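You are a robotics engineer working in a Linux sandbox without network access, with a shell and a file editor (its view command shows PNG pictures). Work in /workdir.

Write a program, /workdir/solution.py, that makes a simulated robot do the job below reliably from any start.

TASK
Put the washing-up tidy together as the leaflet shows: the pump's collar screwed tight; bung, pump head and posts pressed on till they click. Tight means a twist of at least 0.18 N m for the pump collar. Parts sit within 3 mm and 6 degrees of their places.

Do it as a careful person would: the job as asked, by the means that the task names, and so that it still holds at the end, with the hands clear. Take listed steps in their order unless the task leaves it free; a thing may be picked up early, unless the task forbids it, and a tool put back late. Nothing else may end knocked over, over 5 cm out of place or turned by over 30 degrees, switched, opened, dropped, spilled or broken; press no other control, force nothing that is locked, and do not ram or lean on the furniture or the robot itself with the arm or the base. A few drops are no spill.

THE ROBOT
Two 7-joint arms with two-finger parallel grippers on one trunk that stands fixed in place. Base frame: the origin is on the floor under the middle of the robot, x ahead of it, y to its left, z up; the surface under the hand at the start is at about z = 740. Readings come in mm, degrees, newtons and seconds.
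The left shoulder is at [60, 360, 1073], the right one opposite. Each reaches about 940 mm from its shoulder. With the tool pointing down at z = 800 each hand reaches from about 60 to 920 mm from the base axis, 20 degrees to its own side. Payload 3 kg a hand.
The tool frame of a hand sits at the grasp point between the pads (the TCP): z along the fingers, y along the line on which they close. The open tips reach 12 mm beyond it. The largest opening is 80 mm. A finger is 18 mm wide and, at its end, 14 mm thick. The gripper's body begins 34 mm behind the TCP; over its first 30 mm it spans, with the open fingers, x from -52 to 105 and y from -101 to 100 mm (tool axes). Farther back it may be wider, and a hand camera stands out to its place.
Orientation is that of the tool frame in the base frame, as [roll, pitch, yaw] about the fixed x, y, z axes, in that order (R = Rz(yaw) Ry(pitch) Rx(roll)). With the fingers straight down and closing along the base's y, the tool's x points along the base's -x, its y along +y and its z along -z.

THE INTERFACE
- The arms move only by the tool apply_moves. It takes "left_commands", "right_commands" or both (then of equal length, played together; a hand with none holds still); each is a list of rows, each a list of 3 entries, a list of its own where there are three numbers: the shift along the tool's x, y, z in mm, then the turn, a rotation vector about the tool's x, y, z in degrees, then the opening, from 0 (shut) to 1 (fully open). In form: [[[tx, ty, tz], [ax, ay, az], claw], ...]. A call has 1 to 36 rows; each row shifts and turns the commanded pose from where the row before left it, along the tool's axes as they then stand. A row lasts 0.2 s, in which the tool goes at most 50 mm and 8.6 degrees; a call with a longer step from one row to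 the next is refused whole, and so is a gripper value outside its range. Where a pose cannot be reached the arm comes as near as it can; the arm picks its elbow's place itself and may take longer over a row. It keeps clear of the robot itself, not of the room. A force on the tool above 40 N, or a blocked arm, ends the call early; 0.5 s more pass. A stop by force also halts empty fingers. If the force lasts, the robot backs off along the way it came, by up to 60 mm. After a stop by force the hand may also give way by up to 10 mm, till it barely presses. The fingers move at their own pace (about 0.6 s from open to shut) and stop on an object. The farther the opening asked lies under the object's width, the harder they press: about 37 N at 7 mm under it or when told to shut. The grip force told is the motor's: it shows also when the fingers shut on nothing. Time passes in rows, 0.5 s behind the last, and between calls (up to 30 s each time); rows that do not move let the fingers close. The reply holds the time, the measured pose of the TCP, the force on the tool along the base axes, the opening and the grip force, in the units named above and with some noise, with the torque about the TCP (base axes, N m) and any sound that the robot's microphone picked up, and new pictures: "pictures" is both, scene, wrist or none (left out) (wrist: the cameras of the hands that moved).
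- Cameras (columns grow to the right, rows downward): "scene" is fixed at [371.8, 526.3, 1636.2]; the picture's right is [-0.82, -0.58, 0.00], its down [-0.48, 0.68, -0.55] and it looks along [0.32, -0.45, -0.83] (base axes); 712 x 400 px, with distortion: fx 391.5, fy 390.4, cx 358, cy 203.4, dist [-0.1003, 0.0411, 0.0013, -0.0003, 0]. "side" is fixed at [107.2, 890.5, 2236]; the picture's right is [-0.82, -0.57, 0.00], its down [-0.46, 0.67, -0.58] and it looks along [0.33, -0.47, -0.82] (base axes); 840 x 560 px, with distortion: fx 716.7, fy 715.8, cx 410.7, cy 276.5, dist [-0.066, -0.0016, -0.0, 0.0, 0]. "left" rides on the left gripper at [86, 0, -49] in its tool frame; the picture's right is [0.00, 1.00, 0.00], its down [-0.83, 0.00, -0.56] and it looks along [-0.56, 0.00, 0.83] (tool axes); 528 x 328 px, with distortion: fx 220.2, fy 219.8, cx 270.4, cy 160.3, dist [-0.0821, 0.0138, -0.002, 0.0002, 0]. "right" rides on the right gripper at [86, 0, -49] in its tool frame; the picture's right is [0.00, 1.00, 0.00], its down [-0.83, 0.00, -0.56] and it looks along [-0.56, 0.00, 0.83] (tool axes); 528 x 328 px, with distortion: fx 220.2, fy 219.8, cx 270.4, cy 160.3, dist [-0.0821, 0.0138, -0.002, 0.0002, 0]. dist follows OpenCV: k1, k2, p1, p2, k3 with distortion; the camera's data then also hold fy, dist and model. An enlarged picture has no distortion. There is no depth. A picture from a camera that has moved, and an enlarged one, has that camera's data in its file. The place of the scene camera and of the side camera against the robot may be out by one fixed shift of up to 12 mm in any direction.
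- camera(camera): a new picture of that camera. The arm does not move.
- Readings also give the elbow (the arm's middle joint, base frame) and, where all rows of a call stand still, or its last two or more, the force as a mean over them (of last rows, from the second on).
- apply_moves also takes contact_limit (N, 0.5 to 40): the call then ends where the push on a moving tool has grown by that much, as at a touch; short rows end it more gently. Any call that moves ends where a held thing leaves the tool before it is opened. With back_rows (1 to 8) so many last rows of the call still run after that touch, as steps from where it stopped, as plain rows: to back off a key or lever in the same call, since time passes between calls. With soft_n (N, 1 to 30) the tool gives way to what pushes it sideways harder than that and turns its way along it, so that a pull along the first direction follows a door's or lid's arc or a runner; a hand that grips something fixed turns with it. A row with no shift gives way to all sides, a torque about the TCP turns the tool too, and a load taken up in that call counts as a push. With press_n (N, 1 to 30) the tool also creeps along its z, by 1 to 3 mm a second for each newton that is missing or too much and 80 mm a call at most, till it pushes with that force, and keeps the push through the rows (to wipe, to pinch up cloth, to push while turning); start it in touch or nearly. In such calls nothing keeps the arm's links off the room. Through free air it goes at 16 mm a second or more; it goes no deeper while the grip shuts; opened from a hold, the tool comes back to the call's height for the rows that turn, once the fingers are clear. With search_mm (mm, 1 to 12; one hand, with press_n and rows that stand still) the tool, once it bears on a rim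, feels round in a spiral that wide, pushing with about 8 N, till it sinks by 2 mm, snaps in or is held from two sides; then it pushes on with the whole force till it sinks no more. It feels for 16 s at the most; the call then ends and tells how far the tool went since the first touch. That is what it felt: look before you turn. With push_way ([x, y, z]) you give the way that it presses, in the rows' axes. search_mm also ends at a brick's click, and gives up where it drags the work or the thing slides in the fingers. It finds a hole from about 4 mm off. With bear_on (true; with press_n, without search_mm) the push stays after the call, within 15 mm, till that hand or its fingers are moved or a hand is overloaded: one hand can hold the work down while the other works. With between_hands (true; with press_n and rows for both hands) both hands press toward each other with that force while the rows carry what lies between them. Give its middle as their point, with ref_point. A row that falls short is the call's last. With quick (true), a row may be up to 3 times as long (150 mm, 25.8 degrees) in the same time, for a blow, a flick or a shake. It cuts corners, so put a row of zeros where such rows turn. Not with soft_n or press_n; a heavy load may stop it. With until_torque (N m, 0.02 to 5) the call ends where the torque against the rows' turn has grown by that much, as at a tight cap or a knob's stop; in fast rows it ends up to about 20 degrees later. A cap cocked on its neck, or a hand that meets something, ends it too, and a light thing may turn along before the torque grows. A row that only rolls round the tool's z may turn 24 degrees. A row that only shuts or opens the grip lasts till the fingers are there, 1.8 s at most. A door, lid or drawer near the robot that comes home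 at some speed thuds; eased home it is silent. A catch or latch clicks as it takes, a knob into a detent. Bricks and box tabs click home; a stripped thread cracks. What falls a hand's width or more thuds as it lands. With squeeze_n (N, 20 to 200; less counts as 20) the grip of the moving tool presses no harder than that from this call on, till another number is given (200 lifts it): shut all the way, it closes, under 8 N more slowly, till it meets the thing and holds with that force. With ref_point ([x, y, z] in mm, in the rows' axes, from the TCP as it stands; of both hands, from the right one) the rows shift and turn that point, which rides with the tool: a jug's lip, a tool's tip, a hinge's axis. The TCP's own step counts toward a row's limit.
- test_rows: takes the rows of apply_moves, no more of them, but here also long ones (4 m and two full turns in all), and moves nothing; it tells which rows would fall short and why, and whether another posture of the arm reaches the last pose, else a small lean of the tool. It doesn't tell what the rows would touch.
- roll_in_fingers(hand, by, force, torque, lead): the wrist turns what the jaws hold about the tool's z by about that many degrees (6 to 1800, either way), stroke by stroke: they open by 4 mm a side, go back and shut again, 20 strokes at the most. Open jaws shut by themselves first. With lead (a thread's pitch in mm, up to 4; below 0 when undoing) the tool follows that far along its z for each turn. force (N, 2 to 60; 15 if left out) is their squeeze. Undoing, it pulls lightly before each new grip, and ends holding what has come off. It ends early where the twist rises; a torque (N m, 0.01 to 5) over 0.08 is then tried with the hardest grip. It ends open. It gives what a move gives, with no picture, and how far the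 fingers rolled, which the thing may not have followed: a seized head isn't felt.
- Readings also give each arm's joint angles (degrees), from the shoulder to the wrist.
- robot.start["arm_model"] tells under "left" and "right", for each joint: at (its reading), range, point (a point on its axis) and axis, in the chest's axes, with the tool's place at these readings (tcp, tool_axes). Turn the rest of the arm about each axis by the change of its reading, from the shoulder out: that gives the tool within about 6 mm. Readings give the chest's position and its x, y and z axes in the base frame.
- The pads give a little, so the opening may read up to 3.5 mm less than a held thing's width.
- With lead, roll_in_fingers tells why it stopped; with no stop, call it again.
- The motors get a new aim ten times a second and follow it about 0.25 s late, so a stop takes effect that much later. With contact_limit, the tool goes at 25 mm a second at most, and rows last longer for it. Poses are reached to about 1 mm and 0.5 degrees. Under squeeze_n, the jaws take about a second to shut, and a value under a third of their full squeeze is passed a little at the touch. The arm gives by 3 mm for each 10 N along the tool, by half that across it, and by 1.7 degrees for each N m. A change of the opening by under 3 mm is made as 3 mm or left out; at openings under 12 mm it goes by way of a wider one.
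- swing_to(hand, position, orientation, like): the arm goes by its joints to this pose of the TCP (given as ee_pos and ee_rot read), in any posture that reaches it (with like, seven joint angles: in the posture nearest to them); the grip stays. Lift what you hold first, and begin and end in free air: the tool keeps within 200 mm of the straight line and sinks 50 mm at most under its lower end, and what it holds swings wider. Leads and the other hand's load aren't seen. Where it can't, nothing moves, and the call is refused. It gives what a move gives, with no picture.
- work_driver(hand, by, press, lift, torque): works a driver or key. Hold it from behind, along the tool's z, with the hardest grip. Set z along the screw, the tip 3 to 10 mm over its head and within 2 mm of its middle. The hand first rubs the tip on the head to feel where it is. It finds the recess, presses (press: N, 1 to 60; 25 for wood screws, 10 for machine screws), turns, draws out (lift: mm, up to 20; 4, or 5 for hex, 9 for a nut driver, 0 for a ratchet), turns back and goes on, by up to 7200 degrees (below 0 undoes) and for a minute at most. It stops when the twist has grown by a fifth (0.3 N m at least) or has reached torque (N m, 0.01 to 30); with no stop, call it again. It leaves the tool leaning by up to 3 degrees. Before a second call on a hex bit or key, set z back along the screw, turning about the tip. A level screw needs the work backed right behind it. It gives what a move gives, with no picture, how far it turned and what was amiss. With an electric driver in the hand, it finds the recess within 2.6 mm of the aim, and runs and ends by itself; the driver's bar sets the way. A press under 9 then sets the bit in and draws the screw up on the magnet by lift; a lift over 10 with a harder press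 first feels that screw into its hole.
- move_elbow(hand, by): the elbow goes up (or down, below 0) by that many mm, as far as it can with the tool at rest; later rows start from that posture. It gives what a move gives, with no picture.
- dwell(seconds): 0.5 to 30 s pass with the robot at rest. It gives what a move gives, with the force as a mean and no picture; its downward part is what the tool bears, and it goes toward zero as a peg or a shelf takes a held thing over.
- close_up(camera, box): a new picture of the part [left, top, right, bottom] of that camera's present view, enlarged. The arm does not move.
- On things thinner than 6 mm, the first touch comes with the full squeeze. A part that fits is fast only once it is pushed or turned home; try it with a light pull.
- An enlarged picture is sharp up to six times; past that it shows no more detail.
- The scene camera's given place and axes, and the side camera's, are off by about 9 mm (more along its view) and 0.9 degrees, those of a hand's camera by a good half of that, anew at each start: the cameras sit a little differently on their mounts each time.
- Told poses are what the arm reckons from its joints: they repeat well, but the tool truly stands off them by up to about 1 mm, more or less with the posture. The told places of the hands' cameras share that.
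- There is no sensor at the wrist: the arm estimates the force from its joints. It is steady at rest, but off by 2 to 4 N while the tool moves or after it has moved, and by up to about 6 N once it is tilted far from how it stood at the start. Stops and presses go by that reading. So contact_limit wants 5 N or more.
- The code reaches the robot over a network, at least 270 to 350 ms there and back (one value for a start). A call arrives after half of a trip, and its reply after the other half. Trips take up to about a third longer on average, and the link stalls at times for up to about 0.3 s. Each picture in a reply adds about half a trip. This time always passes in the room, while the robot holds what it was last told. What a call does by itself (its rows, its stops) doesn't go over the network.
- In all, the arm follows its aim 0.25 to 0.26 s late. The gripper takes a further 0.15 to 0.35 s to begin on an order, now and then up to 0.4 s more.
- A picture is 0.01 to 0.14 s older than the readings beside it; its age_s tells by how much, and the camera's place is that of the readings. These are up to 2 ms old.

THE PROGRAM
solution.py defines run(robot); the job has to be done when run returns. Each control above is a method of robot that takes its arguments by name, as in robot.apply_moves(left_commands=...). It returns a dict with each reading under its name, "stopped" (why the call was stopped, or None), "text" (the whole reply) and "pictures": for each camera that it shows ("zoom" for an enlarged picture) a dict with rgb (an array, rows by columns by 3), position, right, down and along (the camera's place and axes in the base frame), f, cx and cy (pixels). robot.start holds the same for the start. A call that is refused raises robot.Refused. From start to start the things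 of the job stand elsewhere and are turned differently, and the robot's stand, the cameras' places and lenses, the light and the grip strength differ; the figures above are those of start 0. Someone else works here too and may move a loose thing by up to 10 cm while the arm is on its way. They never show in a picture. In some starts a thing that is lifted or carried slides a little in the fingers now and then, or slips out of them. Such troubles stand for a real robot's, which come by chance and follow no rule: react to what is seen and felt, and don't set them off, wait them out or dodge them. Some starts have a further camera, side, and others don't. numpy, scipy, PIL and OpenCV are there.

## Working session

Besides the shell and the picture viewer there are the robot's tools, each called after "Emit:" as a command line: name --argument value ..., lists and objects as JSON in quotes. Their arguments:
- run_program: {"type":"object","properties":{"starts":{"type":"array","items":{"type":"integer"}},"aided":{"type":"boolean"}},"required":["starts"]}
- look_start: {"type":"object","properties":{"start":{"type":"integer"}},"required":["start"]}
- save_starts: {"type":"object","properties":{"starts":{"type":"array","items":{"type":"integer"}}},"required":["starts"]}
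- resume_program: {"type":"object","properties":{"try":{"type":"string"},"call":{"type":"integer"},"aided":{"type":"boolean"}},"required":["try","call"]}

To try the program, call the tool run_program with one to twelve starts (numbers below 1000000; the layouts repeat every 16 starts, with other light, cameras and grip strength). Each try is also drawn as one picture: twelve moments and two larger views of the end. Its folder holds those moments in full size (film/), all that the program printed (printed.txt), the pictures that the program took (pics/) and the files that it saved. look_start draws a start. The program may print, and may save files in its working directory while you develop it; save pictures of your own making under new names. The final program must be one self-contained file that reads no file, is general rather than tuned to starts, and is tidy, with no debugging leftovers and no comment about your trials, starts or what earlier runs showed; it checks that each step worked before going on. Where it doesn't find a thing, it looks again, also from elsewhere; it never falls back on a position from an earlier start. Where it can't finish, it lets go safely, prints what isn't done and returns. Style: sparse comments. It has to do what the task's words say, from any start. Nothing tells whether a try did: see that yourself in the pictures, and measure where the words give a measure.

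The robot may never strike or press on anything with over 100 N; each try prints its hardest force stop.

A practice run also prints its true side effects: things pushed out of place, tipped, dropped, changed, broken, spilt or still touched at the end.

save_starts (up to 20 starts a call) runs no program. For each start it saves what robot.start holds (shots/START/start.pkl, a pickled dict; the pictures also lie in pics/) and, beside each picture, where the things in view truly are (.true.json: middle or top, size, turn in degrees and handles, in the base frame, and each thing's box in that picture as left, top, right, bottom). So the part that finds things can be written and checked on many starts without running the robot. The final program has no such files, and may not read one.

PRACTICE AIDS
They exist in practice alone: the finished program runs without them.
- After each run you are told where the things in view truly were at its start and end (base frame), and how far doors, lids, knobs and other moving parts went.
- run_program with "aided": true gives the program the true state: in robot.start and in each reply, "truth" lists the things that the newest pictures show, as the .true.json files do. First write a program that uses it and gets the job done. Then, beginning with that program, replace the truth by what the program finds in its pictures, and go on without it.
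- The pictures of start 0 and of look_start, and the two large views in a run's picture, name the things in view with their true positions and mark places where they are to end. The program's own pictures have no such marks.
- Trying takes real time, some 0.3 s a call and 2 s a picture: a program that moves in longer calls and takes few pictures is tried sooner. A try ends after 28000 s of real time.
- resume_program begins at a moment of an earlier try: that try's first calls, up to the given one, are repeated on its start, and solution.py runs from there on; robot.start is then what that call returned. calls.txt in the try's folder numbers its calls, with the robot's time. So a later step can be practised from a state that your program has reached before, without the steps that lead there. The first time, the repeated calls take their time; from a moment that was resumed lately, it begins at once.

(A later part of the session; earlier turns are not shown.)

```bash
cd /workdir; ls; wc -l src/*; cat src/e_arm.py
```

```text
build.sh
debug.py
dev.py
dry.py
e1.py
e2.py
e3.py
e4.py
ed.py
explore2.py
explore_lib.py
lib.py
m1.py
m2.py
m3.py
m4.py
m5.py
m6.py
m7.py
m8.py
mont.py
o1
o2
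par_base.pkl
par_base2.pkl
par_base3_18.6.pkl
par_base3_19.3.pkl
par_base3_20.5.pkl
pf.py
pics
pl.py
r.sh
runs
s.sh
shots
solution.py
src
start0
sv.py
t.py
t1.py
t10.py
t11.py
t12.py
t13.py
t14.py
t15.py
t2.py
t3.py
t4.py
t5.py
t6.py
t7.py
t8.py
t9.py
topmap.py
tt.py
tt2.py
v
x.py
  282 src/a_geom.py
  174 src/b_models.py
  271 src/c_vision.py
  254 src/d_find.py
  169 src/e_arm.py
  188 src/f_plan.py
  571 src/g_job.py
 1909 total


# ---------------------------------------------------------------- moving an arm

class Trouble(Exception):
    """A step did not go as planned; the message says how."""


def dot(a, b):
    return (a * b).sum(-1, keepdims=True)


class Arm:
    """Keeps the commanded pose (aim), the measured one (at) and what the hand holds."""

    def __init__(self, robot, name):
        self.robot, self.name, self.side = robot, name, 1 if name == "left" else -1
        self.shoulder = np.add(robot.start["chest position"], robot.start["arm_model"][name]["point"][0])
        self.lens, self.load, self.held, self.dropped, self.heard = Lens(), None, None, None, ""
        self.offers = 0
        self.read(robot.start)
        self.aim, self.opening = self.at, min(80, self.width)

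    def read(self, reply):
        R = Rotation.from_euler("xyz", reply[f"{self.name}_ee_rot"], degrees=True).as_matrix()
        self.at, self.width = pose(R, reply[f"{self.name}_ee_pos"]), reply[f"{self.name}_grip_width"]
        self.twist, self.stopped = reply[f"{self.name}_wrist_torque"][2], reply.get("stopped") or ""
        self.heard += str(reply.get("heard") or "")
        self.joints = reply[f"{self.name}_joint angles"]

    @property
    def wound(self):
        """Whether the shoulder's joints have drifted against each other, toward their ends."""
        return abs(self.joints[0]) > 105 or abs(self.joints[2]) > 75

    def unwind(self):
        orientation = Rotation.from_matrix(self.aim[:3, :3]).as_euler("xyz", degrees=True)
        self.read(self.robot.swing_to(hand=self.name, position=self.aim[:3, 3].tolist(),
                                      orientation=orientation.tolist(), like=[0, -20, 0, 140, 0, 60, 0]))
        self.aim = self.at

    def posture(self, T):
        """For tool poses, with the elbow up: wrist, elbow, the wrist's bend, its swing aside, and the hand's roll."""
        z, flange = T[..., :3, 2], T[..., :3, 3] - 207 * T[..., :3, 2]
        wrist = flange - 88 * unit((flange - self.shoulder) * [1, 1, 0])
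        for _ in range(4):
            stretch = np.linalg.norm(wrist - self.shoulder, axis=-1, keepdims=True)
            along, left = unit(wrist - self.shoulder), unit(np.cross(UP, wrist - self.shoulder))
            cos = np.clip((326.6 ** 2 + stretch ** 2 - 392.8 ** 2) / (2 * 326.6 * stretch), -1, 1)
            elbow = self.shoulder + 326.6 * (cos * along + np.sqrt(1 - cos ** 2) * np.cross(along, left))
            forearm = 0.978 * unit(wrist - elbow) + 0.21 * np.cross(left, unit(wrist - elbow))
            square = forearm - dot(forearm, z) * z
            sense = np.where(dot(square, np.cross(z, left)) < 0, -1, 1)
            out = unit(square) * sense
            wrist = flange - 88 * out
        bend = sense * np.arccos(np.clip(dot(forearm, z), -1, 1))
        swing = np.arccos(np.clip(dot(np.cross(out, z), left), -1, 1))
        roll = self.side * np.arctan2(dot(np.cross(out, T[..., :3, 0]), z), -dot(out, T[..., :3, 0]))
        bend, swing, roll = np.degrees([bend, swing, roll])[..., 0]
        return wrist, elbow, bend, swing, wrap(roll + 45) - 45

    def strain(self, T):
        """A cost for holding the tool at these poses, infinite out of reach."""
        wrist, _, bend, swing, roll = self.posture(T)
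        stretch = np.linalg.norm(wrist - self.shoulder, axis=-1)
        tilt = np.degrees(np.arccos(np.clip(-T[..., 2, 2], -1, 1)))
        excess = [(stretch - 660) / 18, (330 - stretch) / 30, (30 - bend) / 14, (swing - 45) / 18,
                  (abs(roll + 45) - 70) / 35, tilt / 22, (-60 - self.side * T[..., 1, 3]) / 80]
        able = (stretch < 718) & (stretch > 240) & (bend > -20) & (bend < 150) & (abs(roll + 45) < 155) & (tilt < 65)
        return np.where(able, (np.maximum(excess, 0) ** 2).sum(0), np.inf)

    def bodies(self, T, opening):
        wrist, elbow = self.posture(T)[:2]
        return [(fingers(round(opening)), T), (PALM, T), (FOREARM, pose(aligning(UP, elbow - wrist), wrist))]

    def coordinates(self, T):
        """Place, tilt and a yaw that is unwrapped as the last joint goes."""
        tilt = aligning(-UP, T[:3, 2])
        near = heading(T[:3, 3] - self.shoulder) + self.side * self.posture(T)[4]
        return np.r_[T[:3, 3], rotvec(tilt)[:2], near + wrap(heading(tilt.T @ -T[:3, 0]) - near)]

    @staticmethod
    def placed(c):
        return pose(rotation([c[3], c[4], 0]), c[:3]) @ turn("z", c[5]) @ DOWN

    def leg(self, a, b, pace):
        """Poses, one a row, that ease from coordinates a to b."""
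        degrees = np.linalg.norm(b[3:5] - a[3:5]) + abs(b[5] - a[5])
        rows = max(np.linalg.norm(b[:3] - a[:3]) / pace, degrees / 7.5)
        if rows < 0.002:
            return []
        speeds = np.r_[0.3, 0.65, np.ones(int(np.ceil(rows)) - 1), 0.65, 0.3] if rows > 0.3 else np.ones(1)
        return [self.placed(a + (b - a) * f) for f in np.cumsum(speeds) / speeds.sum()]

    def rows(self, poses):
        steps = [unstep(inv(a) @ b).tolist() for a, b in zip([self.aim, *poses], poses)]
        return {f"{self.name}_commands": [[d[:3], d[3:], self.opening / 80] for d in steps]}

    def play(self, poses, **options):
        """Runs the poses, one a row; returns whether all were run."""
        for first in range(0, len(poses), 36):
            some = poses[first:first + 36]
            self.read(self.robot.apply_moves(**self.rows(some), pictures="none", **options))
            if self.stopped:
                way = unit(some[-1][:3, 3] - self.aim[:3, 3])
                along = shift(*way * (way @ (self.at - self.aim)[:3, 3])) @ self.aim
                self.aim = along if "contact_limit" in options and gap(along, self.at)[0] < 5 else self.at
                if "left the tool" in self.stopped and self.load is not None:
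                    self.load.pose = self.at @ self.held
                    self.dropped, self.load = self.load, None
                    raise Trouble(f"the {self.dropped.kind.name} slipped out of the fingers")
                return False
            self.aim = some[-1]
        return True

    def able(self, route):
        """Whether the robot says that it can follow a route of coordinates."""
        count = max(1, 34 // (len(route) - 1))
        poses = [self.placed(a + (b - a) * (k + 1) / count) for a, b in zip(route, route[1:]) for k in range(count)][-36:]
        return "every row is in reach" in self.robot.test_rows(**self.rows(poses))["text"]

    def follow(self, route, pace=None):
        """Goes through free air along a route of coordinates."""
        pace = pace or (30 if self.load else 45)
        if not self.play([T for a, b in zip(route, route[1:]) for T in self.leg(a, b, pace)]):
            raise Trouble(f"the {self.name} arm was stopped: {self.stopped}")
        error = unstep(inv(self.aim) @ self.at)
        far = np.linalg.norm(error[:3]) > 3 or np.linalg.norm(error[3:]) > 2
        self.aim = self.aim @ step(error * (1 if far else 0.3))
        if far:
            raise Trouble(f"the {self.name} arm fell short of its aim")

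    def line(self, T, pace=None):
        a, b = self.coordinates(self.aim), self.coordinates(T)
        b[5] = a[5] + wrap(b[5] - a[5])
        self.follow([a, b], pace)

    def trim(self, T):
        """Takes out what is left of the error between the tool and a pose close by."""
        for _ in range(4):
            distance, degrees = gap(self.at, T)
            if distance < 0.25 and degrees < 0.15:
                break
            self.play([self.aim @ inv(self.at) @ T])

    def feel(self, vector, force, pace=4.0):
        """Shifts the tool until it meets this force; returns whether it did."""
        count = int(np.ceil(np.linalg.norm(vector) / pace))
        return not self.play([shift(*np.multiply(vector, (k + 1) / count)) @ self.aim for k in range(count)],
                             contact_limit=force)

    def grip(self, opening):
        self.opening = min(80, opening)
        self.play([self.aim] * 2)

    def look(self, points, screens=()):
        """An enlarged picture of the hand's camera that holds the points."""
        q = apply(inv(self.at @ MOUNT @ step(self.lens.offset)), points)
        xy = np.clip(q[:, :2] / np.maximum(q[:, 2:], 1), -1.5, 1.5)
        r2 = dot(xy, xy)
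        size = np.array([528, 328])
        uv = np.clip(size / 2 + 220 * xy * (1 - 0.08 * r2 + 0.014 * r2 * r2), 0, size)
        half = size / 2 * np.clip(((uv.max(0) - uv.min(0) + 20) / size).max(), 1 / 6, 1)
        middle = np.clip((uv.max(0) + uv.min(0)) / 2, half, size - half)
        return self.close_up([*middle - half, *middle + half], screens)

    def close_up(self, box, screens=()):
        picture = self.robot.close_up(camera=self.name, box=[float(v) for v in box])["pictures"]["zoom"]
        return View(picture, self.lens, [(fingers(round(self.width)), self.at), *screens])
```

```bash
cd /workdir; cat src/g_job.py | head -420
```

```text
# ---------------------------------------------------------------- the job

# A part's pose on the base, how far above it the part meets a rim, and whether it clicks.
Seat = collections.namedtuple("Seat", "name place entry clicks")
LEAFLET_STEPS = (
    Seat("bung", shift(0, ROW, 13.5), 7.2, True),
    Seat("flask", shift(WELL, ROW, FLOOR), 22, False),
    Seat("tube", shift(WELL, ROW, FLOOR + 14), 82, False),
    Seat("collar", shift(WELL, ROW, FLOOR + 94), 40, False),
    Seat("head", shift(WELL, ROW, FLOOR + 120), 13, True),
    Seat("divider", shift(-SLOT, ROW, FLOOR), 24, False),
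    Seat("divider", shift(SLOT, ROW, FLOOR), 24, False),
    Seat("cup", shift(RING, ROW, FLOOR), 11, False),
    Seat("post", shift(-BOSS[0], BOSS[1], 14.5), 12, True),
    Seat("post", shift(*BOSS, 14.5), 12, True),
    Seat("bar", shift(0, BOSS[1], 163), 14.5, False))
HOSTS = {"tube": ("flask", 96), "collar": ("flask", 96), "head": ("tube", 120)}
THREAD, TWIST, LEAN = 9.0, 0.3, 10.0
TABLE_AREA = (250, -640), (1080, 740)
POKES = [(0, 0)] + [(r * np.cos(a), r * np.sin(a)) for r, n in ((1.1, 4), (2.2, 8)) for a in np.arange(n) * 2 * np.pi / n]


def widened(points, margin):
    return np.vstack([points + margin * np.array(d) for d in itertools.product((-1, 1), (-1, 1), (0,))])


def around(shape, T, margin):
    return widened(apply(T, shape.corners), margin)


class Job:
    def __init__(self, robot):
        self.robot, self.bench = robot, Bench()
        self.arms = [Arm(robot, "left"), Arm(robot, "right")]
        self.planner = Planner(self.bench, self.arms)
        self.base, self.fitted, self.done = None, {}, set()
        self.lost, self.sweeps = [], 0

    # ------------------------------------------------------------ getting about

    def travel(self, arm, T):
        self.make_way(arm)
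        self.go(arm, T)

    def make_way(self, arm):
        for other in self.arms:
            if other is not arm or (arm.wound and not arm.load):
                self.park(other)

    def go(self, arm, T):
        route = self.planner.route(arm, T)
        if not arm.able(route):
            self.planner.banned.append((arm, T))
            raise Trouble(f"the {arm.name} arm cannot get to {np.round(T[:3, 3])}")
        arm.follow(route)

    def park(self, arm):
        """Takes an arm up to its own side, and there brings its joints back to their middles."""
        if arm.side * arm.aim[1, 3] < 380 or arm.aim[2, 3] < 1060 or arm.aim[0, 3] > 560:
            self.go(arm, shift(470, 480 * arm.side, 1100) @ DOWN)
        if arm.wound:
            arm.unwind()

    def watch(self, target, distance, slant, yaws=range(0, 360, 20), arms=None):
        """Brings a free hand's camera to look at a point; returns that arm."""
        cloud, found = self.bench.cloud(), []
        for arm, extra in itertools.product(arms or [arm for arm in self.arms if not arm.load], (0, 15)):
            tools = self.planner.viewpoints(arm, target, distance + 4 * extra, slant + extra, yaws)
            cost, T = self.planner.best(arm, tools, 80, cloud)
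            found += [(cost + extra / 3, arm, T)] if T is not None else []
        if not found:
            raise Trouble(f"no camera can look at {np.round(target)}")
        _, arm, T = min(found, key=lambda one: one[0])
        arm.opening = 80
        self.travel(arm, T)
        return arm

    # ------------------------------------------------------------ finding things

    def sweep(self):
        """Pictures of the whole table, from three places with each hand, and from others each time."""
        views, aside = [], (0, 45, -45)[self.sweeps % 3]
        self.sweeps += 1
        for arm in self.arms:
            arm.opening, own = 0 if arm.load else 80, []
            for x, y, pitch in ((530, 100, 19), (680, 270, 20), (530, 400, 19)):
                self.travel(arm, shift(x - abs(aside), (y + aside) * arm.side, 1105) @ turn("y", pitch) @ DOWN)
                load = [(arm.load.kind.shape, arm.at @ arm.held)] if arm.load else []
                own += [arm.close_up([u, v, u + 284, v + 176], load) for u in (0, 244) for v in (0, 152)]
            if arm.lens.wood is None:
                learn_wood(own)
            views += own
        return views

    def calibrate(self, guess, distances, doubt):
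        """Looks at the base from several sides with each hand, to learn how the cameras sit."""
        views = []
        for arm, yaw, distance in itertools.product(self.arms, (-70, 0, 70), distances):
            yaws = heading(guess[:3, 3] - arm.shoulder) + yaw + np.array([-10, 0, 10])
            with contextlib.suppress(Trouble):
                self.watch(guess[:3, 3], distance, 25, yaws, [arm])
                views.append(arm.look(around(BASE, guess, 15)))
        return calibrate(views, guess, doubt * np.array([1, 1, 0.7, 0.09, 0.09, 0.2]), 1 + len(distances))

    def recalibrate(self):
        """Near and far views at the place of work tell a camera's shift from its turn."""
        self.free_hands()
        found = self.calibrate(self.base.pose, [175, 300], 5)
        if found is None:
            self.lost.append(self.base)
            raise Trouble("the cameras do not agree on the base")
        self.base.pose = found

    def survey(self):
        """Finds everything that is neither fitted nor held."""
        views = self.sweep()
        if self.base is None:
            guess = self.bench.search(Scan(views, *TABLE_AREA), KINDS["base"], [0])[1]
            found = None if guess is None else self.calibrate(guess, [320], 14)
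            if found is None:
                raise Trouble("the base was not found")
            self.base = Thing(KINDS["base"], found)
        scan = Scan(views, *TABLE_AREA)
        self.bench.sides, self.lost = scan.table(), []
        self.bench.things = [self.base, *self.fitted.values()]
        guess = scan.leaflet()
        T, edges, _ = self.bench.refit(showing(views, LEAFLET, guess), KINDS["leaflet"], guess, 20)
        self.bench.things.append(Thing(KINDS["leaflet"], T if edges > 0.5 else guess))
        self.bench.things += [arm.load for arm in self.arms if arm.load and arm.load is not self.base]
        if self.sweeps > 1:
            self.relocate(self.base, scan)
        for kind in TRAYS:
            self.discover(scan, kind)
        scan = Scan(views, *TABLE_AREA, self.bench.clutter())
        for kind in PARTS:
            for _ in range(len(self.bench.named(kind.name)), sum(seat.name == kind.name for seat in LEAFLET_STEPS)):
                self.discover(scan, kind)

    def discover(self, scan, kind):
        """Adds a thing of this kind to the bench if it is seen; one that has fallen over has to fit clearly better."""
        usual = 2 if kind.name == "bung" else 1
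        worth, T = self.bench.search(scan, kind, range(usual))
        if worth < 0.9:
            rival, other = self.bench.search(scan, kind, range(usual, len(kind.rests)))
            T = other if rival > worth + 0.08 else T
        if T is not None:
            self.bench.things.append(Thing(kind, T))

    def relocate(self, thing, scan):
        worth, T = self.bench.search(scan, thing.kind, range(len(thing.kind.rests)), thing)
        if T is not None:
            thing.pose = T
        return T is not None

    def seek(self, thing):
        """Looks for a thing near where it last was, and failing that over the whole table."""
        if thing not in self.bench.things:
            return
        centre, views = np.r_[thing.middle[:2], TABLE], []
        reach = 135 + thing.kind.shape.reach
        self.bench.things.remove(thing)
        try:
            arms = None
            for yaws in (range(-70, -10, 10), range(20, 80, 10)):
                with contextlib.suppress(Trouble):
                    arms = [self.watch(centre, 2 * reach + 50, 20, yaws, arms)]
                    views.append(arms[0].look(widened(centre, 0.8 * reach)))
            found = views and self.relocate(thing, Scan(views, centre[:2] - reach, centre[:2] + reach,
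                                                        self.bench.clutter()))
        finally:
            self.bench.things.append(thing)
        if not found:
            self.survey()

    def sight(self, view, thing, reach):
        """Corrects a loose or fitted thing's place from one picture; returns whether the picture shows it."""
        T, edges, colour = self.bench.refit([view], thing.kind, thing.pose, reach, thing)
        if edges > 0.5 and colour > 0.15:
            thing.pose = T
        return edges > 0.5 and colour > 0.15

    # ------------------------------------------------------------ taking and putting

    def pick(self, thing, move):
        arm, planned = move.arm, thing.pose
        arm.opening = opening_for(move.width)
        try:
            self.travel(arm, move.take @ shift(z=-STANDOFF))
        except Trouble:
            self.planner.banned.append((arm, move.take))
            raise
        if not self.sight(arm.look(around(thing.kind.shape, planned, 12)), thing, 7):
            self.seek(thing)
            raise Trouble(f"the {thing.kind.name} was not where it had been seen")
        take = thing.kind.nearest(thing.pose, planned) @ inv(planned) @ move.take
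        if self.planner.crowding(arm, take, arm.opening, self.bench.cloud()) == np.inf and gap(take, move.take)[0] > 2:
            raise Trouble(f"the {thing.kind.name} has to be taken another way")
        arm.line(take @ shift(z=-STANDOFF))
        if not arm.feel((STANDOFF - 28) * take[:3, 2], 9):
            arm.trim(take @ shift(z=-28))
            arm.feel(28 * take[:3, 2], 9)
        if (take - arm.at)[:3, 3] @ take[:3, 2] < 3:
            arm.grip(0)
        if not thing.kind.thinnest - 4 < arm.width < move.width + 4.5 or arm.opening:
            arm.grip(opening_for(move.width))
            arm.line(take @ shift(z=-STANDOFF))
            self.planner.banned.append((arm, move.take))
            self.seek(thing)
            raise Trouble(f"the hand missed the {thing.kind.name}")
        arm.load, arm.held = thing, shift(y=-(inv(arm.at) @ take)[1, 3]) @ inv(arm.at) @ thing.pose
        arm.offers = 0
        arm.line(shift(z=22) @ arm.aim, 7)

    def bring(self, arm, goals, rise):
        """Carries the load over the easiest of some goals; returns that goal."""
        thing, width = arm.load, arm.width
        tools = (np.array(goals)[:, None] @ thing.kind.twins @ inv(arm.held)).reshape(-1, 4, 4)
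        self.make_way(arm)
        for _ in range(4):
            T = self.planner.best(arm, shift(z=1) @ tools, opening_for(width), self.bench.cloud(thing))[1]
            if T is None:
                break
            route = self.planner.route(arm, shift(z=rise - 1) @ T)
            if arm.able(route + [arm.coordinates(T)]):
                arm.follow(route)
                return shift(z=-1) @ T @ arm.held
            if arm.wound:
                self.park(arm)
            else:
                self.planner.banned.append((arm, T))
        raise Trouble(f"the {thing.kind.name} cannot be put down as it is held")

    def inspect(self, arm, points=np.zeros((0, 3))):
        """A picture of the load and some points; corrects how the load sits in the fingers."""
        shape = arm.load.kind.shape
        view = arm.look(np.vstack([around(shape, arm.at @ arm.held, 10), points]))
        others, before = self.bench.solids(arm.load), arm.at @ arm.held
        best, best_share = before, 0.45
        for margin, doubt in ((0, [1.2, 0.6, 1.2, 0.5, 0.6, 1]), (0.04, [3, 1, 4, 1, 5, 2]), (0.08, [9, 2, 14, 2, 20, 3])):
            T = fit([view], shape, before, doubt, others, arm.at)
            share = view.match(shape, T, others)[0]
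            if share > best_share + margin:
                best, best_share = T, share
        arm.held = inv(arm.at) @ (arm.load.kind.nearest(best, before) if arm.load.kind.fold == ROUND else best)
        arm.load.pose = arm.at @ arm.held
        return view

    def release(self, arm):
        if arm.load:
            arm.load.pose, arm.load = arm.at @ arm.held, None
        arm.grip(opening_for(arm.width))
        arm.line(arm.aim @ shift(z=-STANDOFF), 20)

    def set_down(self, arm, goals):
        thing = arm.load
        goal = self.bring(arm, goals, 24)
        self.inspect(arm)
        T = shift(z=12) @ thing.kind.nearest(goal, thing.pose) @ inv(arm.held)
        if lowest(fingers(round(arm.width)), T) > TABLE + 10:
            arm.line(T)
        arm.feel([0, 0, TABLE - 6 - lowest(thing.kind.shape, arm.aim @ arm.held)], 6.5, 2)
        self.release(arm)
        thing.pose = shift(z=TABLE - lowest(thing.kind.shape, thing.pose)) @ thing.pose
        if not self.sight(arm.look(around(thing.kind.shape, thing.pose, 20)), thing, 14):
            self.seek(thing)

    def free_hands(self):
        """Sets down what a hand still holds, as it is held if no steady pose can be had."""
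        for arm in self.arms:
            try:
                if arm.load:
                    self.set_down(arm, self.planner.laid(arm.load))
            except Trouble:
                if not arm.load:
                    raise
                T = pose((arm.at @ arm.held)[:3, :3], [0, 0, 0])
                T = shift(z=TABLE - lowest(arm.load.kind.shape, T)) @ T
                self.set_down(arm, [shift(*spot) @ turn("z", yaw) @ T for spot in self.planner.spots(arm.load)
                                    for yaw in range(0, 360, 45)])

    def centre_base(self):
        """Moves the base to where both hands can work on it, unless it stands there."""
        self.free_hands()
        for _, T, stays in self.planner.base_places(self.base)[:60]:
            move = None if stays else self.planner.move(self.base, self.base.pose, [T], 25)
            if move:
                self.pick(self.base, move)
                self.set_down(move.arm, [T])
            if move or stays:
                return

    # ------------------------------------------------------------ fitting a part

    def goal(self, seat):
        T = self.base.pose @ seat.place
        if seat.name in HOSTS:
            host, height = HOSTS[seat.name]
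            T[:2, 3] = apply(self.bench.named(host)[0].pose, [0, 0, height])[:2]
        return T

    def goals(self, seat, slanted):
        """The hand's camera keeps a slanted hold from standing the bung quite upright, so it goes in leaning."""
        goal = self.goal(seat)
        if seat.name == "bung" and slanted:
            return [goal @ turn("z", yaw) @ turn("y", LEAN) for yaw in range(0, 360, 15)]
        return [goal]

    def align(self, arm, seat, lean):
        """Looks at the load and its seat, and brings the one right over the other."""
        mouth = shift(z=seat.entry) @ self.goal(seat)
        view = self.inspect(arm, apply(mouth, list(itertools.product((-45, 45), (-45, 45), (-20, 0)))))
        host = self.bench.named(HOSTS[seat.name][0])[0] if seat.name in HOSTS else self.base
        if not self.sight(view, host, 7 if host is self.base else 5):
            self.lost.append(self.base)
            raise Trouble(f"the {host.kind.name} is not where it was")
        T = shift(z=seat.entry + 3) @ arm.load.kind.nearest(self.goal(seat) @ lean, arm.load.pose) @ inv(arm.held)
        arm.line(shift(z=max(0, arm.aim[2, 3] - T[2, 3])) @ T, 10)
        arm.feel([0, 0, T[2, 3] - arm.aim[2, 3] - 0.01], 8)
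        return T

    def insert(self, arm, seat):
        """Lowers or presses the load into its seat, feeling round for the way in; returns whether it is upright."""
        def left():
            return (arm.at @ arm.held)[2, 3] - self.goal(seat)[2, 3]

        goal = self.bring(arm, self.goals(seat, arm.held[2, 2] > -0.78), seat.entry + 12)
        lean = pose((inv(self.goal(seat)) @ goal)[:3, :3], 0)
        for k, poke in enumerate([(0, 0), *POKES]):
            if k in (0, 1, 6):
                T = self.align(arm, seat, lean)
            else:
                arm.line(shift(*poke) @ T, 10)
            arm.trim(shift(*poke) @ T)
            arm.feel([0, 0, -left() - 4], 11, 4 if seat.entry > 20 else 2)
            clicked = seat.clicks and left() < 9 and self.press(arm, left() + 3, 28)
            if clicked or left() < (4 if seat.clicks else 2.5) and (k or not seat.clicks):
                return lean[2, 2] > 0.999
            arm.line(shift(z=seat.entry + 3 - left()) @ arm.aim, 10)
        raise Trouble(f"the {seat.name} does not go into its place")

    def press(self, arm, travel, force):
        """Pushes straight down with a force; returns whether there was a click since the last time it was heard."""
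        if not arm.feel([0, 0, -travel - 0.3 * force], force, 1.2):
            arm.line(shift(z=arm.at[2, 3] - arm.aim[2, 3]) @ arm.aim)
        return "snap" in arm.heard

    def handiest(self, tools, opening, thing):
        """The arm and the one of some tool poses with which a thing is best reached."""
        cloud = self.bench.cloud(thing)
        _, T, arm = min(((*self.planner.best(arm, tools, opening, cloud), arm) for arm in self.arms), key=lambda one: one[0])
        if T is None:
            raise Trouble(f"no hand can reach the {thing.kind.name}")
        return arm, T.copy()

    def poke_home(self, thing):
        """Presses a part home with the shut fingertips; returns whether it clicked."""
        top = shift(*apply(thing.pose, [0, 0, thing.kind.shape.corners[:, 2].max()]) + (12.3 + 8) * UP)
        arm, T = self.handiest(top @ np.array([turn("z", yaw) for yaw in range(0, 360, 15)]) @ DOWN, 0, thing)
        arm.opening, arm.heard = 0, ""
        self.travel(arm, shift(z=12) @ T)
        arm.feel([0, 0, -24], 7)
        clicked = self.press(arm, 8, 33)
        arm.line(shift(z=STANDOFF) @ T)
        arm.grip(60)
        return clicked

    def height(self, index):
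        """How far above its final place a picture shows a part, or None where it is not seen on its seat."""
        seat, thing = LEAFLET_STEPS[index], self.fitted[index]
        shape, others = thing.kind.shape, self.bench.solids(thing)
        goal = shift(z=-THREAD * (seat.name == "collar")) @ thing.kind.nearest(self.goal(seat), thing.pose)
        start = shift(z=np.clip(thing.pose[2, 3] - goal[2, 3], 0, 12)) @ goal
        top = apply(start, [0, 0, shape.corners[:, 2].max()])
        arm = min(self.arms, key=lambda arm: np.linalg.norm(arm.at[:3, 3] - top))
        for yaws in (None, range(0, 180, 20), range(180, 360, 20)):
            if yaws:
                arm = self.watch(top, 170, 35, yaws)
            elif np.linalg.norm(arm.at[:3, 3] - top) > 130:
                continue
            view = arm.look(around(shape, start, 15))
            lean = 3 if seat.name == "divider" else 0.5
            T = hunt([view], shape, start, start, [1.2, 1.2, 9, lean, lean, 3], others)
            T = polish([view], shape, T, start, start, np.array([0.4, 0.4, 3, lean / 2, lean / 2, 2]), others)
            if view.match(shape, T, others)[0] > 0.45:
                thing.pose = T
                return T[2, 3] - goal[2, 3]
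        return None

    def screw(self, index):
        """Turns the collar down its thread; returns whether it then stood the twist that makes it tight."""
        collar, T = self.fitted[index], self.goal(LEAFLET_STEPS[index])
        seated = T[2, 3] - THREAD + 19
        T[:3, 3] = collar.pose[:3, 3] + 19 * UP
        arm, T = self.handiest(T @ collar.kind.twins @ DOWN, 56, collar)
        arm.opening = 56
        self.travel(arm, shift(z=40) @ T)
        self.sight(arm.look(around(COLLAR, collar.pose, 15)), collar, 5)
        T[:2, 3] = collar.pose[:2, 3]
        for _ in range(6):
            arm.line(T)
            arm.trim(T)
            arm.read(self.robot.roll_in_fingers(hand=arm.name, by=360, force=15, torque=TWIST, lead=3))
            arm.aim, arm.opening = arm.at, 56
            T = shift(z=max(arm.at[2, 3], seated) - T[2, 3]) @ T
            if "twist" in arm.stopped:
                break
        arm.line(T @ turn("z", -6))
        arm.line(T)
        arm.trim(shift(*T[:3, 3] - arm.at[:3, 3]) @ arm.at)
        arm.play([arm.aim @ turn("z", 1.5)] * 3)
        free = arm.twist
        arm.grip(0)
        for _ in range(8):
            arm.play([arm.aim @ turn("z", 1.5)] * 3)
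            if arm.twist - free > TWIST:
                break
        tight = arm.twist - free > 0.8 * TWIST
        collar.pose = shift(z=seated - 19 - collar.pose[2, 3]) @ collar.pose
```

```bash
cd /workdir; cat src/g_job.py | tail -n +420; cat src/f_plan.py
```

```text
        collar.pose = shift(z=seated - 19 - collar.pose[2, 3]) @ collar.pose
        self.release(arm)
        return tight

    def clear_round(self, thing):
        """Sets aside the nearest part that stands in the hand's way; returns whether there was one."""
        others = [other for other in self.bench.named("flask", "cup", "collar", "head", "bung", "bar")
                  if other is not thing and other.base is None]
        skin = apply(thing.pose, thing.kind.shape.skin(4))
        gaps = [clearance(other.kind.shape, other.pose, skin, 110) for other in others]
        for k in np.argsort(gaps)[:np.count_nonzero(np.array(gaps) < 110)]:
            poses = [T for T in self.planner.laid(others[k]) if abs(T[2, 2] - others[k].pose[2, 2]) < 0.2]
            move = poses and self.planner.move(others[k], others[k].pose, poses)
            if move:
                self.pick(others[k], move)
                self.set_down(move.arm, [move.put])
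                return True
        return False

    def fetch(self, seat):
        """Takes up a part; returns the arm, or None where a thing was only set down elsewhere."""
        self.free_hands()
        loose = [thing for thing in self.bench.named(seat.name) if thing.base is None]
        if not loose:
            self.survey()
            raise Trouble(f"the {seat.name} was not found")
        plans = [(thing, *self.planner.fitting(thing, self.goals(seat, thing.pose[2, 2] < 0.7))) for thing in loose]
        plans = [plan for plan in plans if plan[1]]
        if not plans:
            if any(self.clear_round(thing) for thing in loose):
                return None
            self.lost += loose
            raise Trouble(f"the {seat.name} lies where neither hand can take it")
        thing, move, direct = min(plans, key=lambda plan: plan[1].cost + 20 * (not plan[2]))
        self.pick(thing, move)
        if direct:
            return move.arm
        self.set_down(move.arm, [move.put])
        return None

    def put(self, index):
        """Takes a part to its seat and lets go of it; returns False where a thing was only set down elsewhere."""
        seat = LEAFLET_STEPS[index]
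        holding = [arm for arm in self.arms if arm.load and arm.load.kind.name == seat.name and arm.offers < 3]
        arm = holding[0] if holding else self.fetch(seat)
        if not arm:
            return False
        thing, arm.heard = arm.load, ""
        arm.offers += 1
        upright = self.insert(arm, seat)
        if upright and seat.clicks and "snap" in arm.heard:
            self.done.add(index)
        self.release(arm)
        if not upright:
            thing.pose = self.goal(seat)
        thing.attach(self.base)
        self.fitted[index] = thing
        return True

    def loosen(self, index):
        self.fitted.pop(index).attach(None)
        self.done.discard(index)

    def secure(self, index):
        """Presses or screws home a part that still needs it, and checks that it is in its place."""
        seat, thing = LEAFLET_STEPS[index], self.fitted[index]
        if seat.clicks and index not in self.done and self.poke_home(thing):
            self.done.add(index)
        height, fast = self.height(index), seat.clicks or seat.name == "collar"
        if height is None and index in self.done:
            return
        if height is None or (height >= 4 and not fast):
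            self.loosen(index)
            self.lost += [self.base, thing] * (height is None)
            raise Trouble(f"the {seat.name} is not seen in its place")
        if seat.name == "collar" and index not in self.done:
            if not self.screw(index):
                raise Trouble("the collar is not tight")
            height = self.height(index) or 0
        if height >= (2.2 if seat.clicks and index not in self.done else 4):
            self.done.discard(index)
            raise Trouble(f"the {seat.name} is not home")
        self.done.add(index)
        thing.pose = shift(z=-height) @ thing.pose

    def review(self):
        """Looks the tidy over from both sides; a part that merely stands in it and is gone counts as loose again."""
        views, centre = [], apply(self.base.pose, [0, 0, 80])
        whole = BASE.carrying(self.bench.riders(self.base))
        for side in (90, 270):
            arm = self.watch(centre, 300, 35, heading(self.base.pose[:, 0]) + side + np.arange(-40, 41, 20))
            views.append(arm.look(around(whole, self.base.pose, 10)))
            if not self.sight(views[-1], self.base, 7):
                self.lost.append(self.base)
                raise Trouble("the base is not where it was")
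        for index, thing in list(self.fitted.items()):
            matches = [view.match(thing.kind.shape, thing.pose, self.bench.solids(thing)) for view in views]
            seen = [share for share, count in matches if count > 25]
            if thing.kind.name in ("divider", "cup", "bar") and seen and max(seen) < 0.3:
                self.done.discard(index)

    def fit_part(self, index):
        if index not in self.fitted and not self.put(index):
            return False
        self.secure(index)
        return True

    def attempt(self, action, tries):
        """Tries an action until it works, each time after looking for what went astray."""
        for _ in range(tries):
            for arm in self.arms:
                self.lost += [arm.dropped] if arm.dropped else []
                arm.dropped = None
            try:
                while self.lost:
                    self.seek(self.lost.pop(0))
                if action() is not False:
                    return True
            except (Trouble, self.robot.Refused) as trouble:
                print(f"Trying again: {trouble}")
        return False

    def let_go(self):
        """Leaves both hands empty and clear of the work."""
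        self.attempt(self.free_hands, 3)
        for arm in self.arms:
            with contextlib.suppress(Trouble, self.robot.Refused):
                if arm.load:
                    arm.feel([0, 0, TABLE - lowest(arm.load.kind.shape, arm.aim @ arm.held)], 7)
                    self.release(arm)
                self.park(arm)

    def assemble(self):
        for index in range(len(LEAFLET_STEPS)):
            if index not in self.done and not self.attempt(functools.partial(self.fit_part, index), 12):
                return False
        return True

    def run(self):
        if self.attempt(self.survey, 4):
            self.attempt(self.centre_base, 4)
            self.attempt(self.recalibrate, 2)
            if self.assemble():
                self.attempt(self.review, 2)
                self.assemble()
        self.let_go()
        undone = [seat.name for index, seat in enumerate(LEAFLET_STEPS) if index not in self.done]
        print(f"Not done: {', '.join(undone)}." if undone else "The tidy is assembled.")


def run(robot):
    Job(robot).run()


# ---------------------------------------------------------------- planning

STANDOFF = 70
Move = collections.namedtuple("Move", "cost arm width take put")


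def clearance(shape, T, cloud, far=30.0):
    near = cloud[((cloud - apply(T, shape.middle)) ** 2).sum(1) < (shape.reach + far) ** 2]
    near = apply(inv(T), near)
    near = near[((near > shape.corners.min(0) - far) & (near < shape.corners.max(0) + far)).all(1)]
    return min(far, shape.distance(near).min()) if len(near) else far


def lowest(shape, T):
    return (T[..., 2, :3] @ shape.corners.T).min(-1) + T[..., 2, 3]


def opening_for(width):
    return min(80, round(width + 14))


class Planner:
    def __init__(self, bench, arms):
        self.bench, self.arms, self.banned = bench, arms, []

    def route(self, arm, goal):
        """Coordinates that lead up, over and down, no higher than need be."""
        a, b = arm.coordinates(arm.aim), arm.coordinates(goal)
        cloud = self.bench.cloud(arm.load)

        def clear(c):
            T = arm.placed(c)
            bodies = arm.bodies(T, max(arm.opening, arm.width))
            bodies += [(arm.load.kind.shape, T @ arm.held)] if arm.load else []
            return all(lowest(*body) > self.bench.ground(c[:3]) + 15 and clearance(*body, cloud) > 17 for body in bodies)

        way = np.linspace(a, b, 2 + int(np.linalg.norm((b - a) * [1, 1, 0.5, 3, 3, 2]) / 22))
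        for c in way:
            while not clear(c):
                c[2] += 10
                if c[2] > 1350:
                    raise Trouble("there is no clear way for the hand")
        # The route is a string drawn taut over these heights.
        heights = maximum_filter1d(way[:, 2] - np.linspace(a[2], b[2], len(way)), 3) + np.linspace(a[2], b[2], len(way))
        route, k = [a, np.r_[a[:2], heights[0], a[3:]]], 0
        while k < len(way) - 1:
            slopes = (heights[k + 1:] - heights[k]) / np.arange(1, len(way) - k)
            k += 1 + np.flatnonzero(slopes > slopes.max() - 0.3)[-1]
            route.append(np.r_[way[k, :2], heights[k], way[k, 3:]])
        return route + [b]

    def crowding(self, arm, T, opening, cloud):
        """A cost for how near the hand comes to things at a grip and on its ways in and out."""
        ways = [T @ shift(z=-d) for d in (0, 10, 25, 45, STANDOFF)]
        ways += [shift(z=d) @ P for P, rises in ((T, (15, 45, 90)), (ways[-1], (40, 100))) for d in rises]
        least = np.full(3, 30.0)
        for P in ways:
            least = np.minimum(least, [clearance(*body, cloud) for body in arm.bodies(P, opening)])
            if (least < [0.8, 3.5, 8]).any():
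                return np.inf
        return (np.maximum(([5, 18, 28] - least) / [2.5, 6, 8], 0) ** 2).sum()

    def strains(self, arm, tools, opening):
        strains = np.full(tools.shape[:-2], np.inf)
        above = (tools[..., 2, 2] < -0.4) & (lowest(PALM, tools) > self.bench.level + 3.5)
        if above.any():
            T = tools[above]
            clear = lowest(fingers(opening), T) > self.bench.ground(T[:, :3, 3]) + 0.9
            strains[above] = np.where(clear & (arm.posture(T)[0][:, 2] > self.bench.level + 95), arm.strain(T), np.inf)
        for banned, T in self.banned:
            if banned is arm:
                strains[np.abs(tools - T)[..., :3, :].max(-2) @ [1, 1, 1, 0.004] < 0.15] = np.inf
        return strains

    def best(self, arm, tools, opening, cloud, limit=np.inf):
        """The cheapest of some tool poses and its cost, if that is under the limit."""
        strains, found = self.strains(arm, tools, opening), None
        for k in np.argsort(strains):
            if strains[k] >= limit:
                break
            cost = strains[k] + self.crowding(arm, tools[k], opening, cloud)
            if cost < limit:
                limit, found = cost, tools[k]
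        return (limit, found) if found is not None else (np.inf, None)

    def move(self, thing, start, goals, limit=np.inf):
        """The cheapest way to take a thing at the start pose and put it at one of the goals, or None."""
        kind, options, found = thing.kind, [], None
        rest = self.bench.cloud(thing)
        cloud = np.vstack([rest, apply(start, kind.shape.skin(4))])
        for arm, (grip, width, cost) in itertools.product(self.arms, kind.grips):
            takes, opening = start @ kind.twins @ grip, opening_for(width)
            first = cost + self.strains(arm, takes, opening).min()
            if first < limit:
                puts = (np.array(goals)[:, None] @ kind.twins @ grip).reshape(-1, 4, 4)
                options.append((first, self.strains(arm, puts, opening).min(), cost, arm, width, takes, puts))
        for first, second, cost, arm, width, takes, puts in sorted(options, key=lambda option: option[0] + option[1]):
            if first + second >= limit:
                break
            more, take = self.best(arm, takes, opening_for(width), cloud, limit - second - cost)
            if take is not None:
                most, put = self.best(arm, puts, opening_for(width), rest, limit - more - cost)
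                if put is not None:
                    limit = cost + more + most
                    found = Move(limit, arm, width, take, put @ inv(take) @ start)
        return found

    def room(self, but, above=0):
        """A function for the distance from table points to the nearest thing that stands higher than above."""
        cloud = self.bench.cloud(but)
        points = np.vstack([cloud[cloud[:, 2] > TABLE + above, :2], [[0, 0]]])
        tree = cKDTree(np.unique(np.round(points / 5), axis=0) * 5)
        return lambda places: tree.query(places[..., :2], distance_upper_bound=200)[0].clip(0, 200)

    def spots(self, thing, count=4):
        """Free places on the table, well apart, the roomiest first."""
        grid = np.mgrid[450:780:15, -330:400:15].reshape(2, -1).T.astype(float)
        room, tall = np.minimum(self.room(thing)(grid), self.bench.margin(grid)), self.room(thing, 40)(grid)
        cost = (np.maximum([(thing.kind.shape.reach + 80 - room) / 20, (170 - tall) / 40], 0) ** 2).sum(0)
        cost += (((grid - [560, 0]) / [120, 300]) ** 2).sum(1) + 100 * (room < thing.kind.shape.reach + 10)
        found = []
        for place in grid[np.argsort(cost)[:np.count_nonzero(cost < 100)]]:
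            if len(found) < count and all(np.linalg.norm(place - other) > 130 for other in found):
                found.append(place)
        return found

    def laid(self, thing):
        """Poses in which a thing could be set down on the table."""
        return [shift(*spot, TABLE) @ turn("z", yaw) @ rest for spot in self.spots(thing) for rest in thing.kind.laid
                for yaw in range(0, 360 if rest[2, 2] < 0.99 else max(30, 360 // thing.kind.fold), 30)]

    def promise(self, thing, poses, goals):
        """For each pose, a bound on the cost of taking the thing from there to a goal."""
        kind, bounds = thing.kind, np.full(len(poses), np.inf)
        for arm, (grip, width, cost) in itertools.product(self.arms, kind.grips):
            cost += self.strains(arm, np.array(goals)[:, None] @ (kind.twins @ grip), opening_for(width)).min()
            if cost < np.inf:
                takes = np.array(poses)[:, None] @ (kind.twins @ grip)
                bounds = np.minimum(bounds, cost + self.strains(arm, takes, opening_for(width)).min(1))
        return bounds

    def fitting(self, thing, goals):
        """The next move toward a goal, and whether it ends there; otherwise it sets the thing down to be taken anew."""
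        direct = self.move(thing, thing.pose, goals)
        if direct and direct.cost < 16:
            return direct, True
        poses = self.laid(thing)
        if not poses or not self.move(thing, thing.pose, poses):
            return direct, True
        limit, found = direct.cost - 4 if direct else np.inf, None
        bounds = self.promise(thing, poses, goals)
        for tried, k in enumerate(np.argsort(bounds)[:40]):
            if bounds[k] >= limit or (found and tried > 8):
                break
            second = self.move(thing, poses[k], goals, limit)
            first = second and self.move(thing, thing.pose, [poses[k]], 2 * (limit - second.cost))
            if first:
                limit, found = first.cost / 2 + second.cost, first
        for gain in (0.4, -0.3):
            nearer = [T for T in poses if T[2, 2] > thing.pose[2, 2] + gain]
            if nearer and not (found or direct):
                found = self.move(thing, thing.pose, nearer)
        return (found, False) if found else (direct, True)

    def base_places(self, base):
        """Poses of the base from which both hands can work at ease, the best first, with their costs."""
        poses = np.array([base.pose] + [shift(x, y, TABLE) @ turn("z", yaw) for x in range(490, 680, 20)
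                                        for y in range(-120, 170, 20) for yaw in range(0, 360, 15)])

        def spots(*points):
            return (poses[:, None] @ np.array([[*p, 0, 1] for p in points])[..., None])[..., :3, 0]

        outline = spots(*itertools.product(np.linspace(-132, 132, 9), (-60, 0, 60)))
        room = np.minimum(self.room(base)(outline), self.bench.margin(outline)).min(1)
        low, tall = (self.room(base, z)(spots((WELL, ROW), (0, ROW), (RING, ROW))).min(1) for z in (10, 45))
        excess = [(75 - room) / 22, (160 - low) / 15, (190 - tall) / 35, (430 - outline[..., 0].min(1)) / 25]
        for arm, points in zip(self.arms, ([(WELL, ROW), (0, ROW)], [BOSS, (-BOSS[0], BOSS[1]), (RING, ROW)])):
            excess += list((np.linalg.norm((spots(*points) - arm.shoulder)[..., :2], axis=-1).T - 620) / 55)
        costs = (np.maximum(excess, 0) ** 2).sum(0) + 1000 * (room < 14)
        costs[0] -= 1.5
        return [(costs[k], poses[k], k == 0) for k in np.argsort(costs)]

    def viewpoints(self, arm, target, distance, slant, yaws=range(0, 360, 20)):
        """Tool poses from which the camera looks at a target, at a slant from straight down."""
        return np.array([shift(*target) @ turn("z", yaw) @ turn("y", -slant) @ DOWN @ shift(z=-distance) @ ACROSS
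                         @ inv(MOUNT) for yaw in yaws])
```

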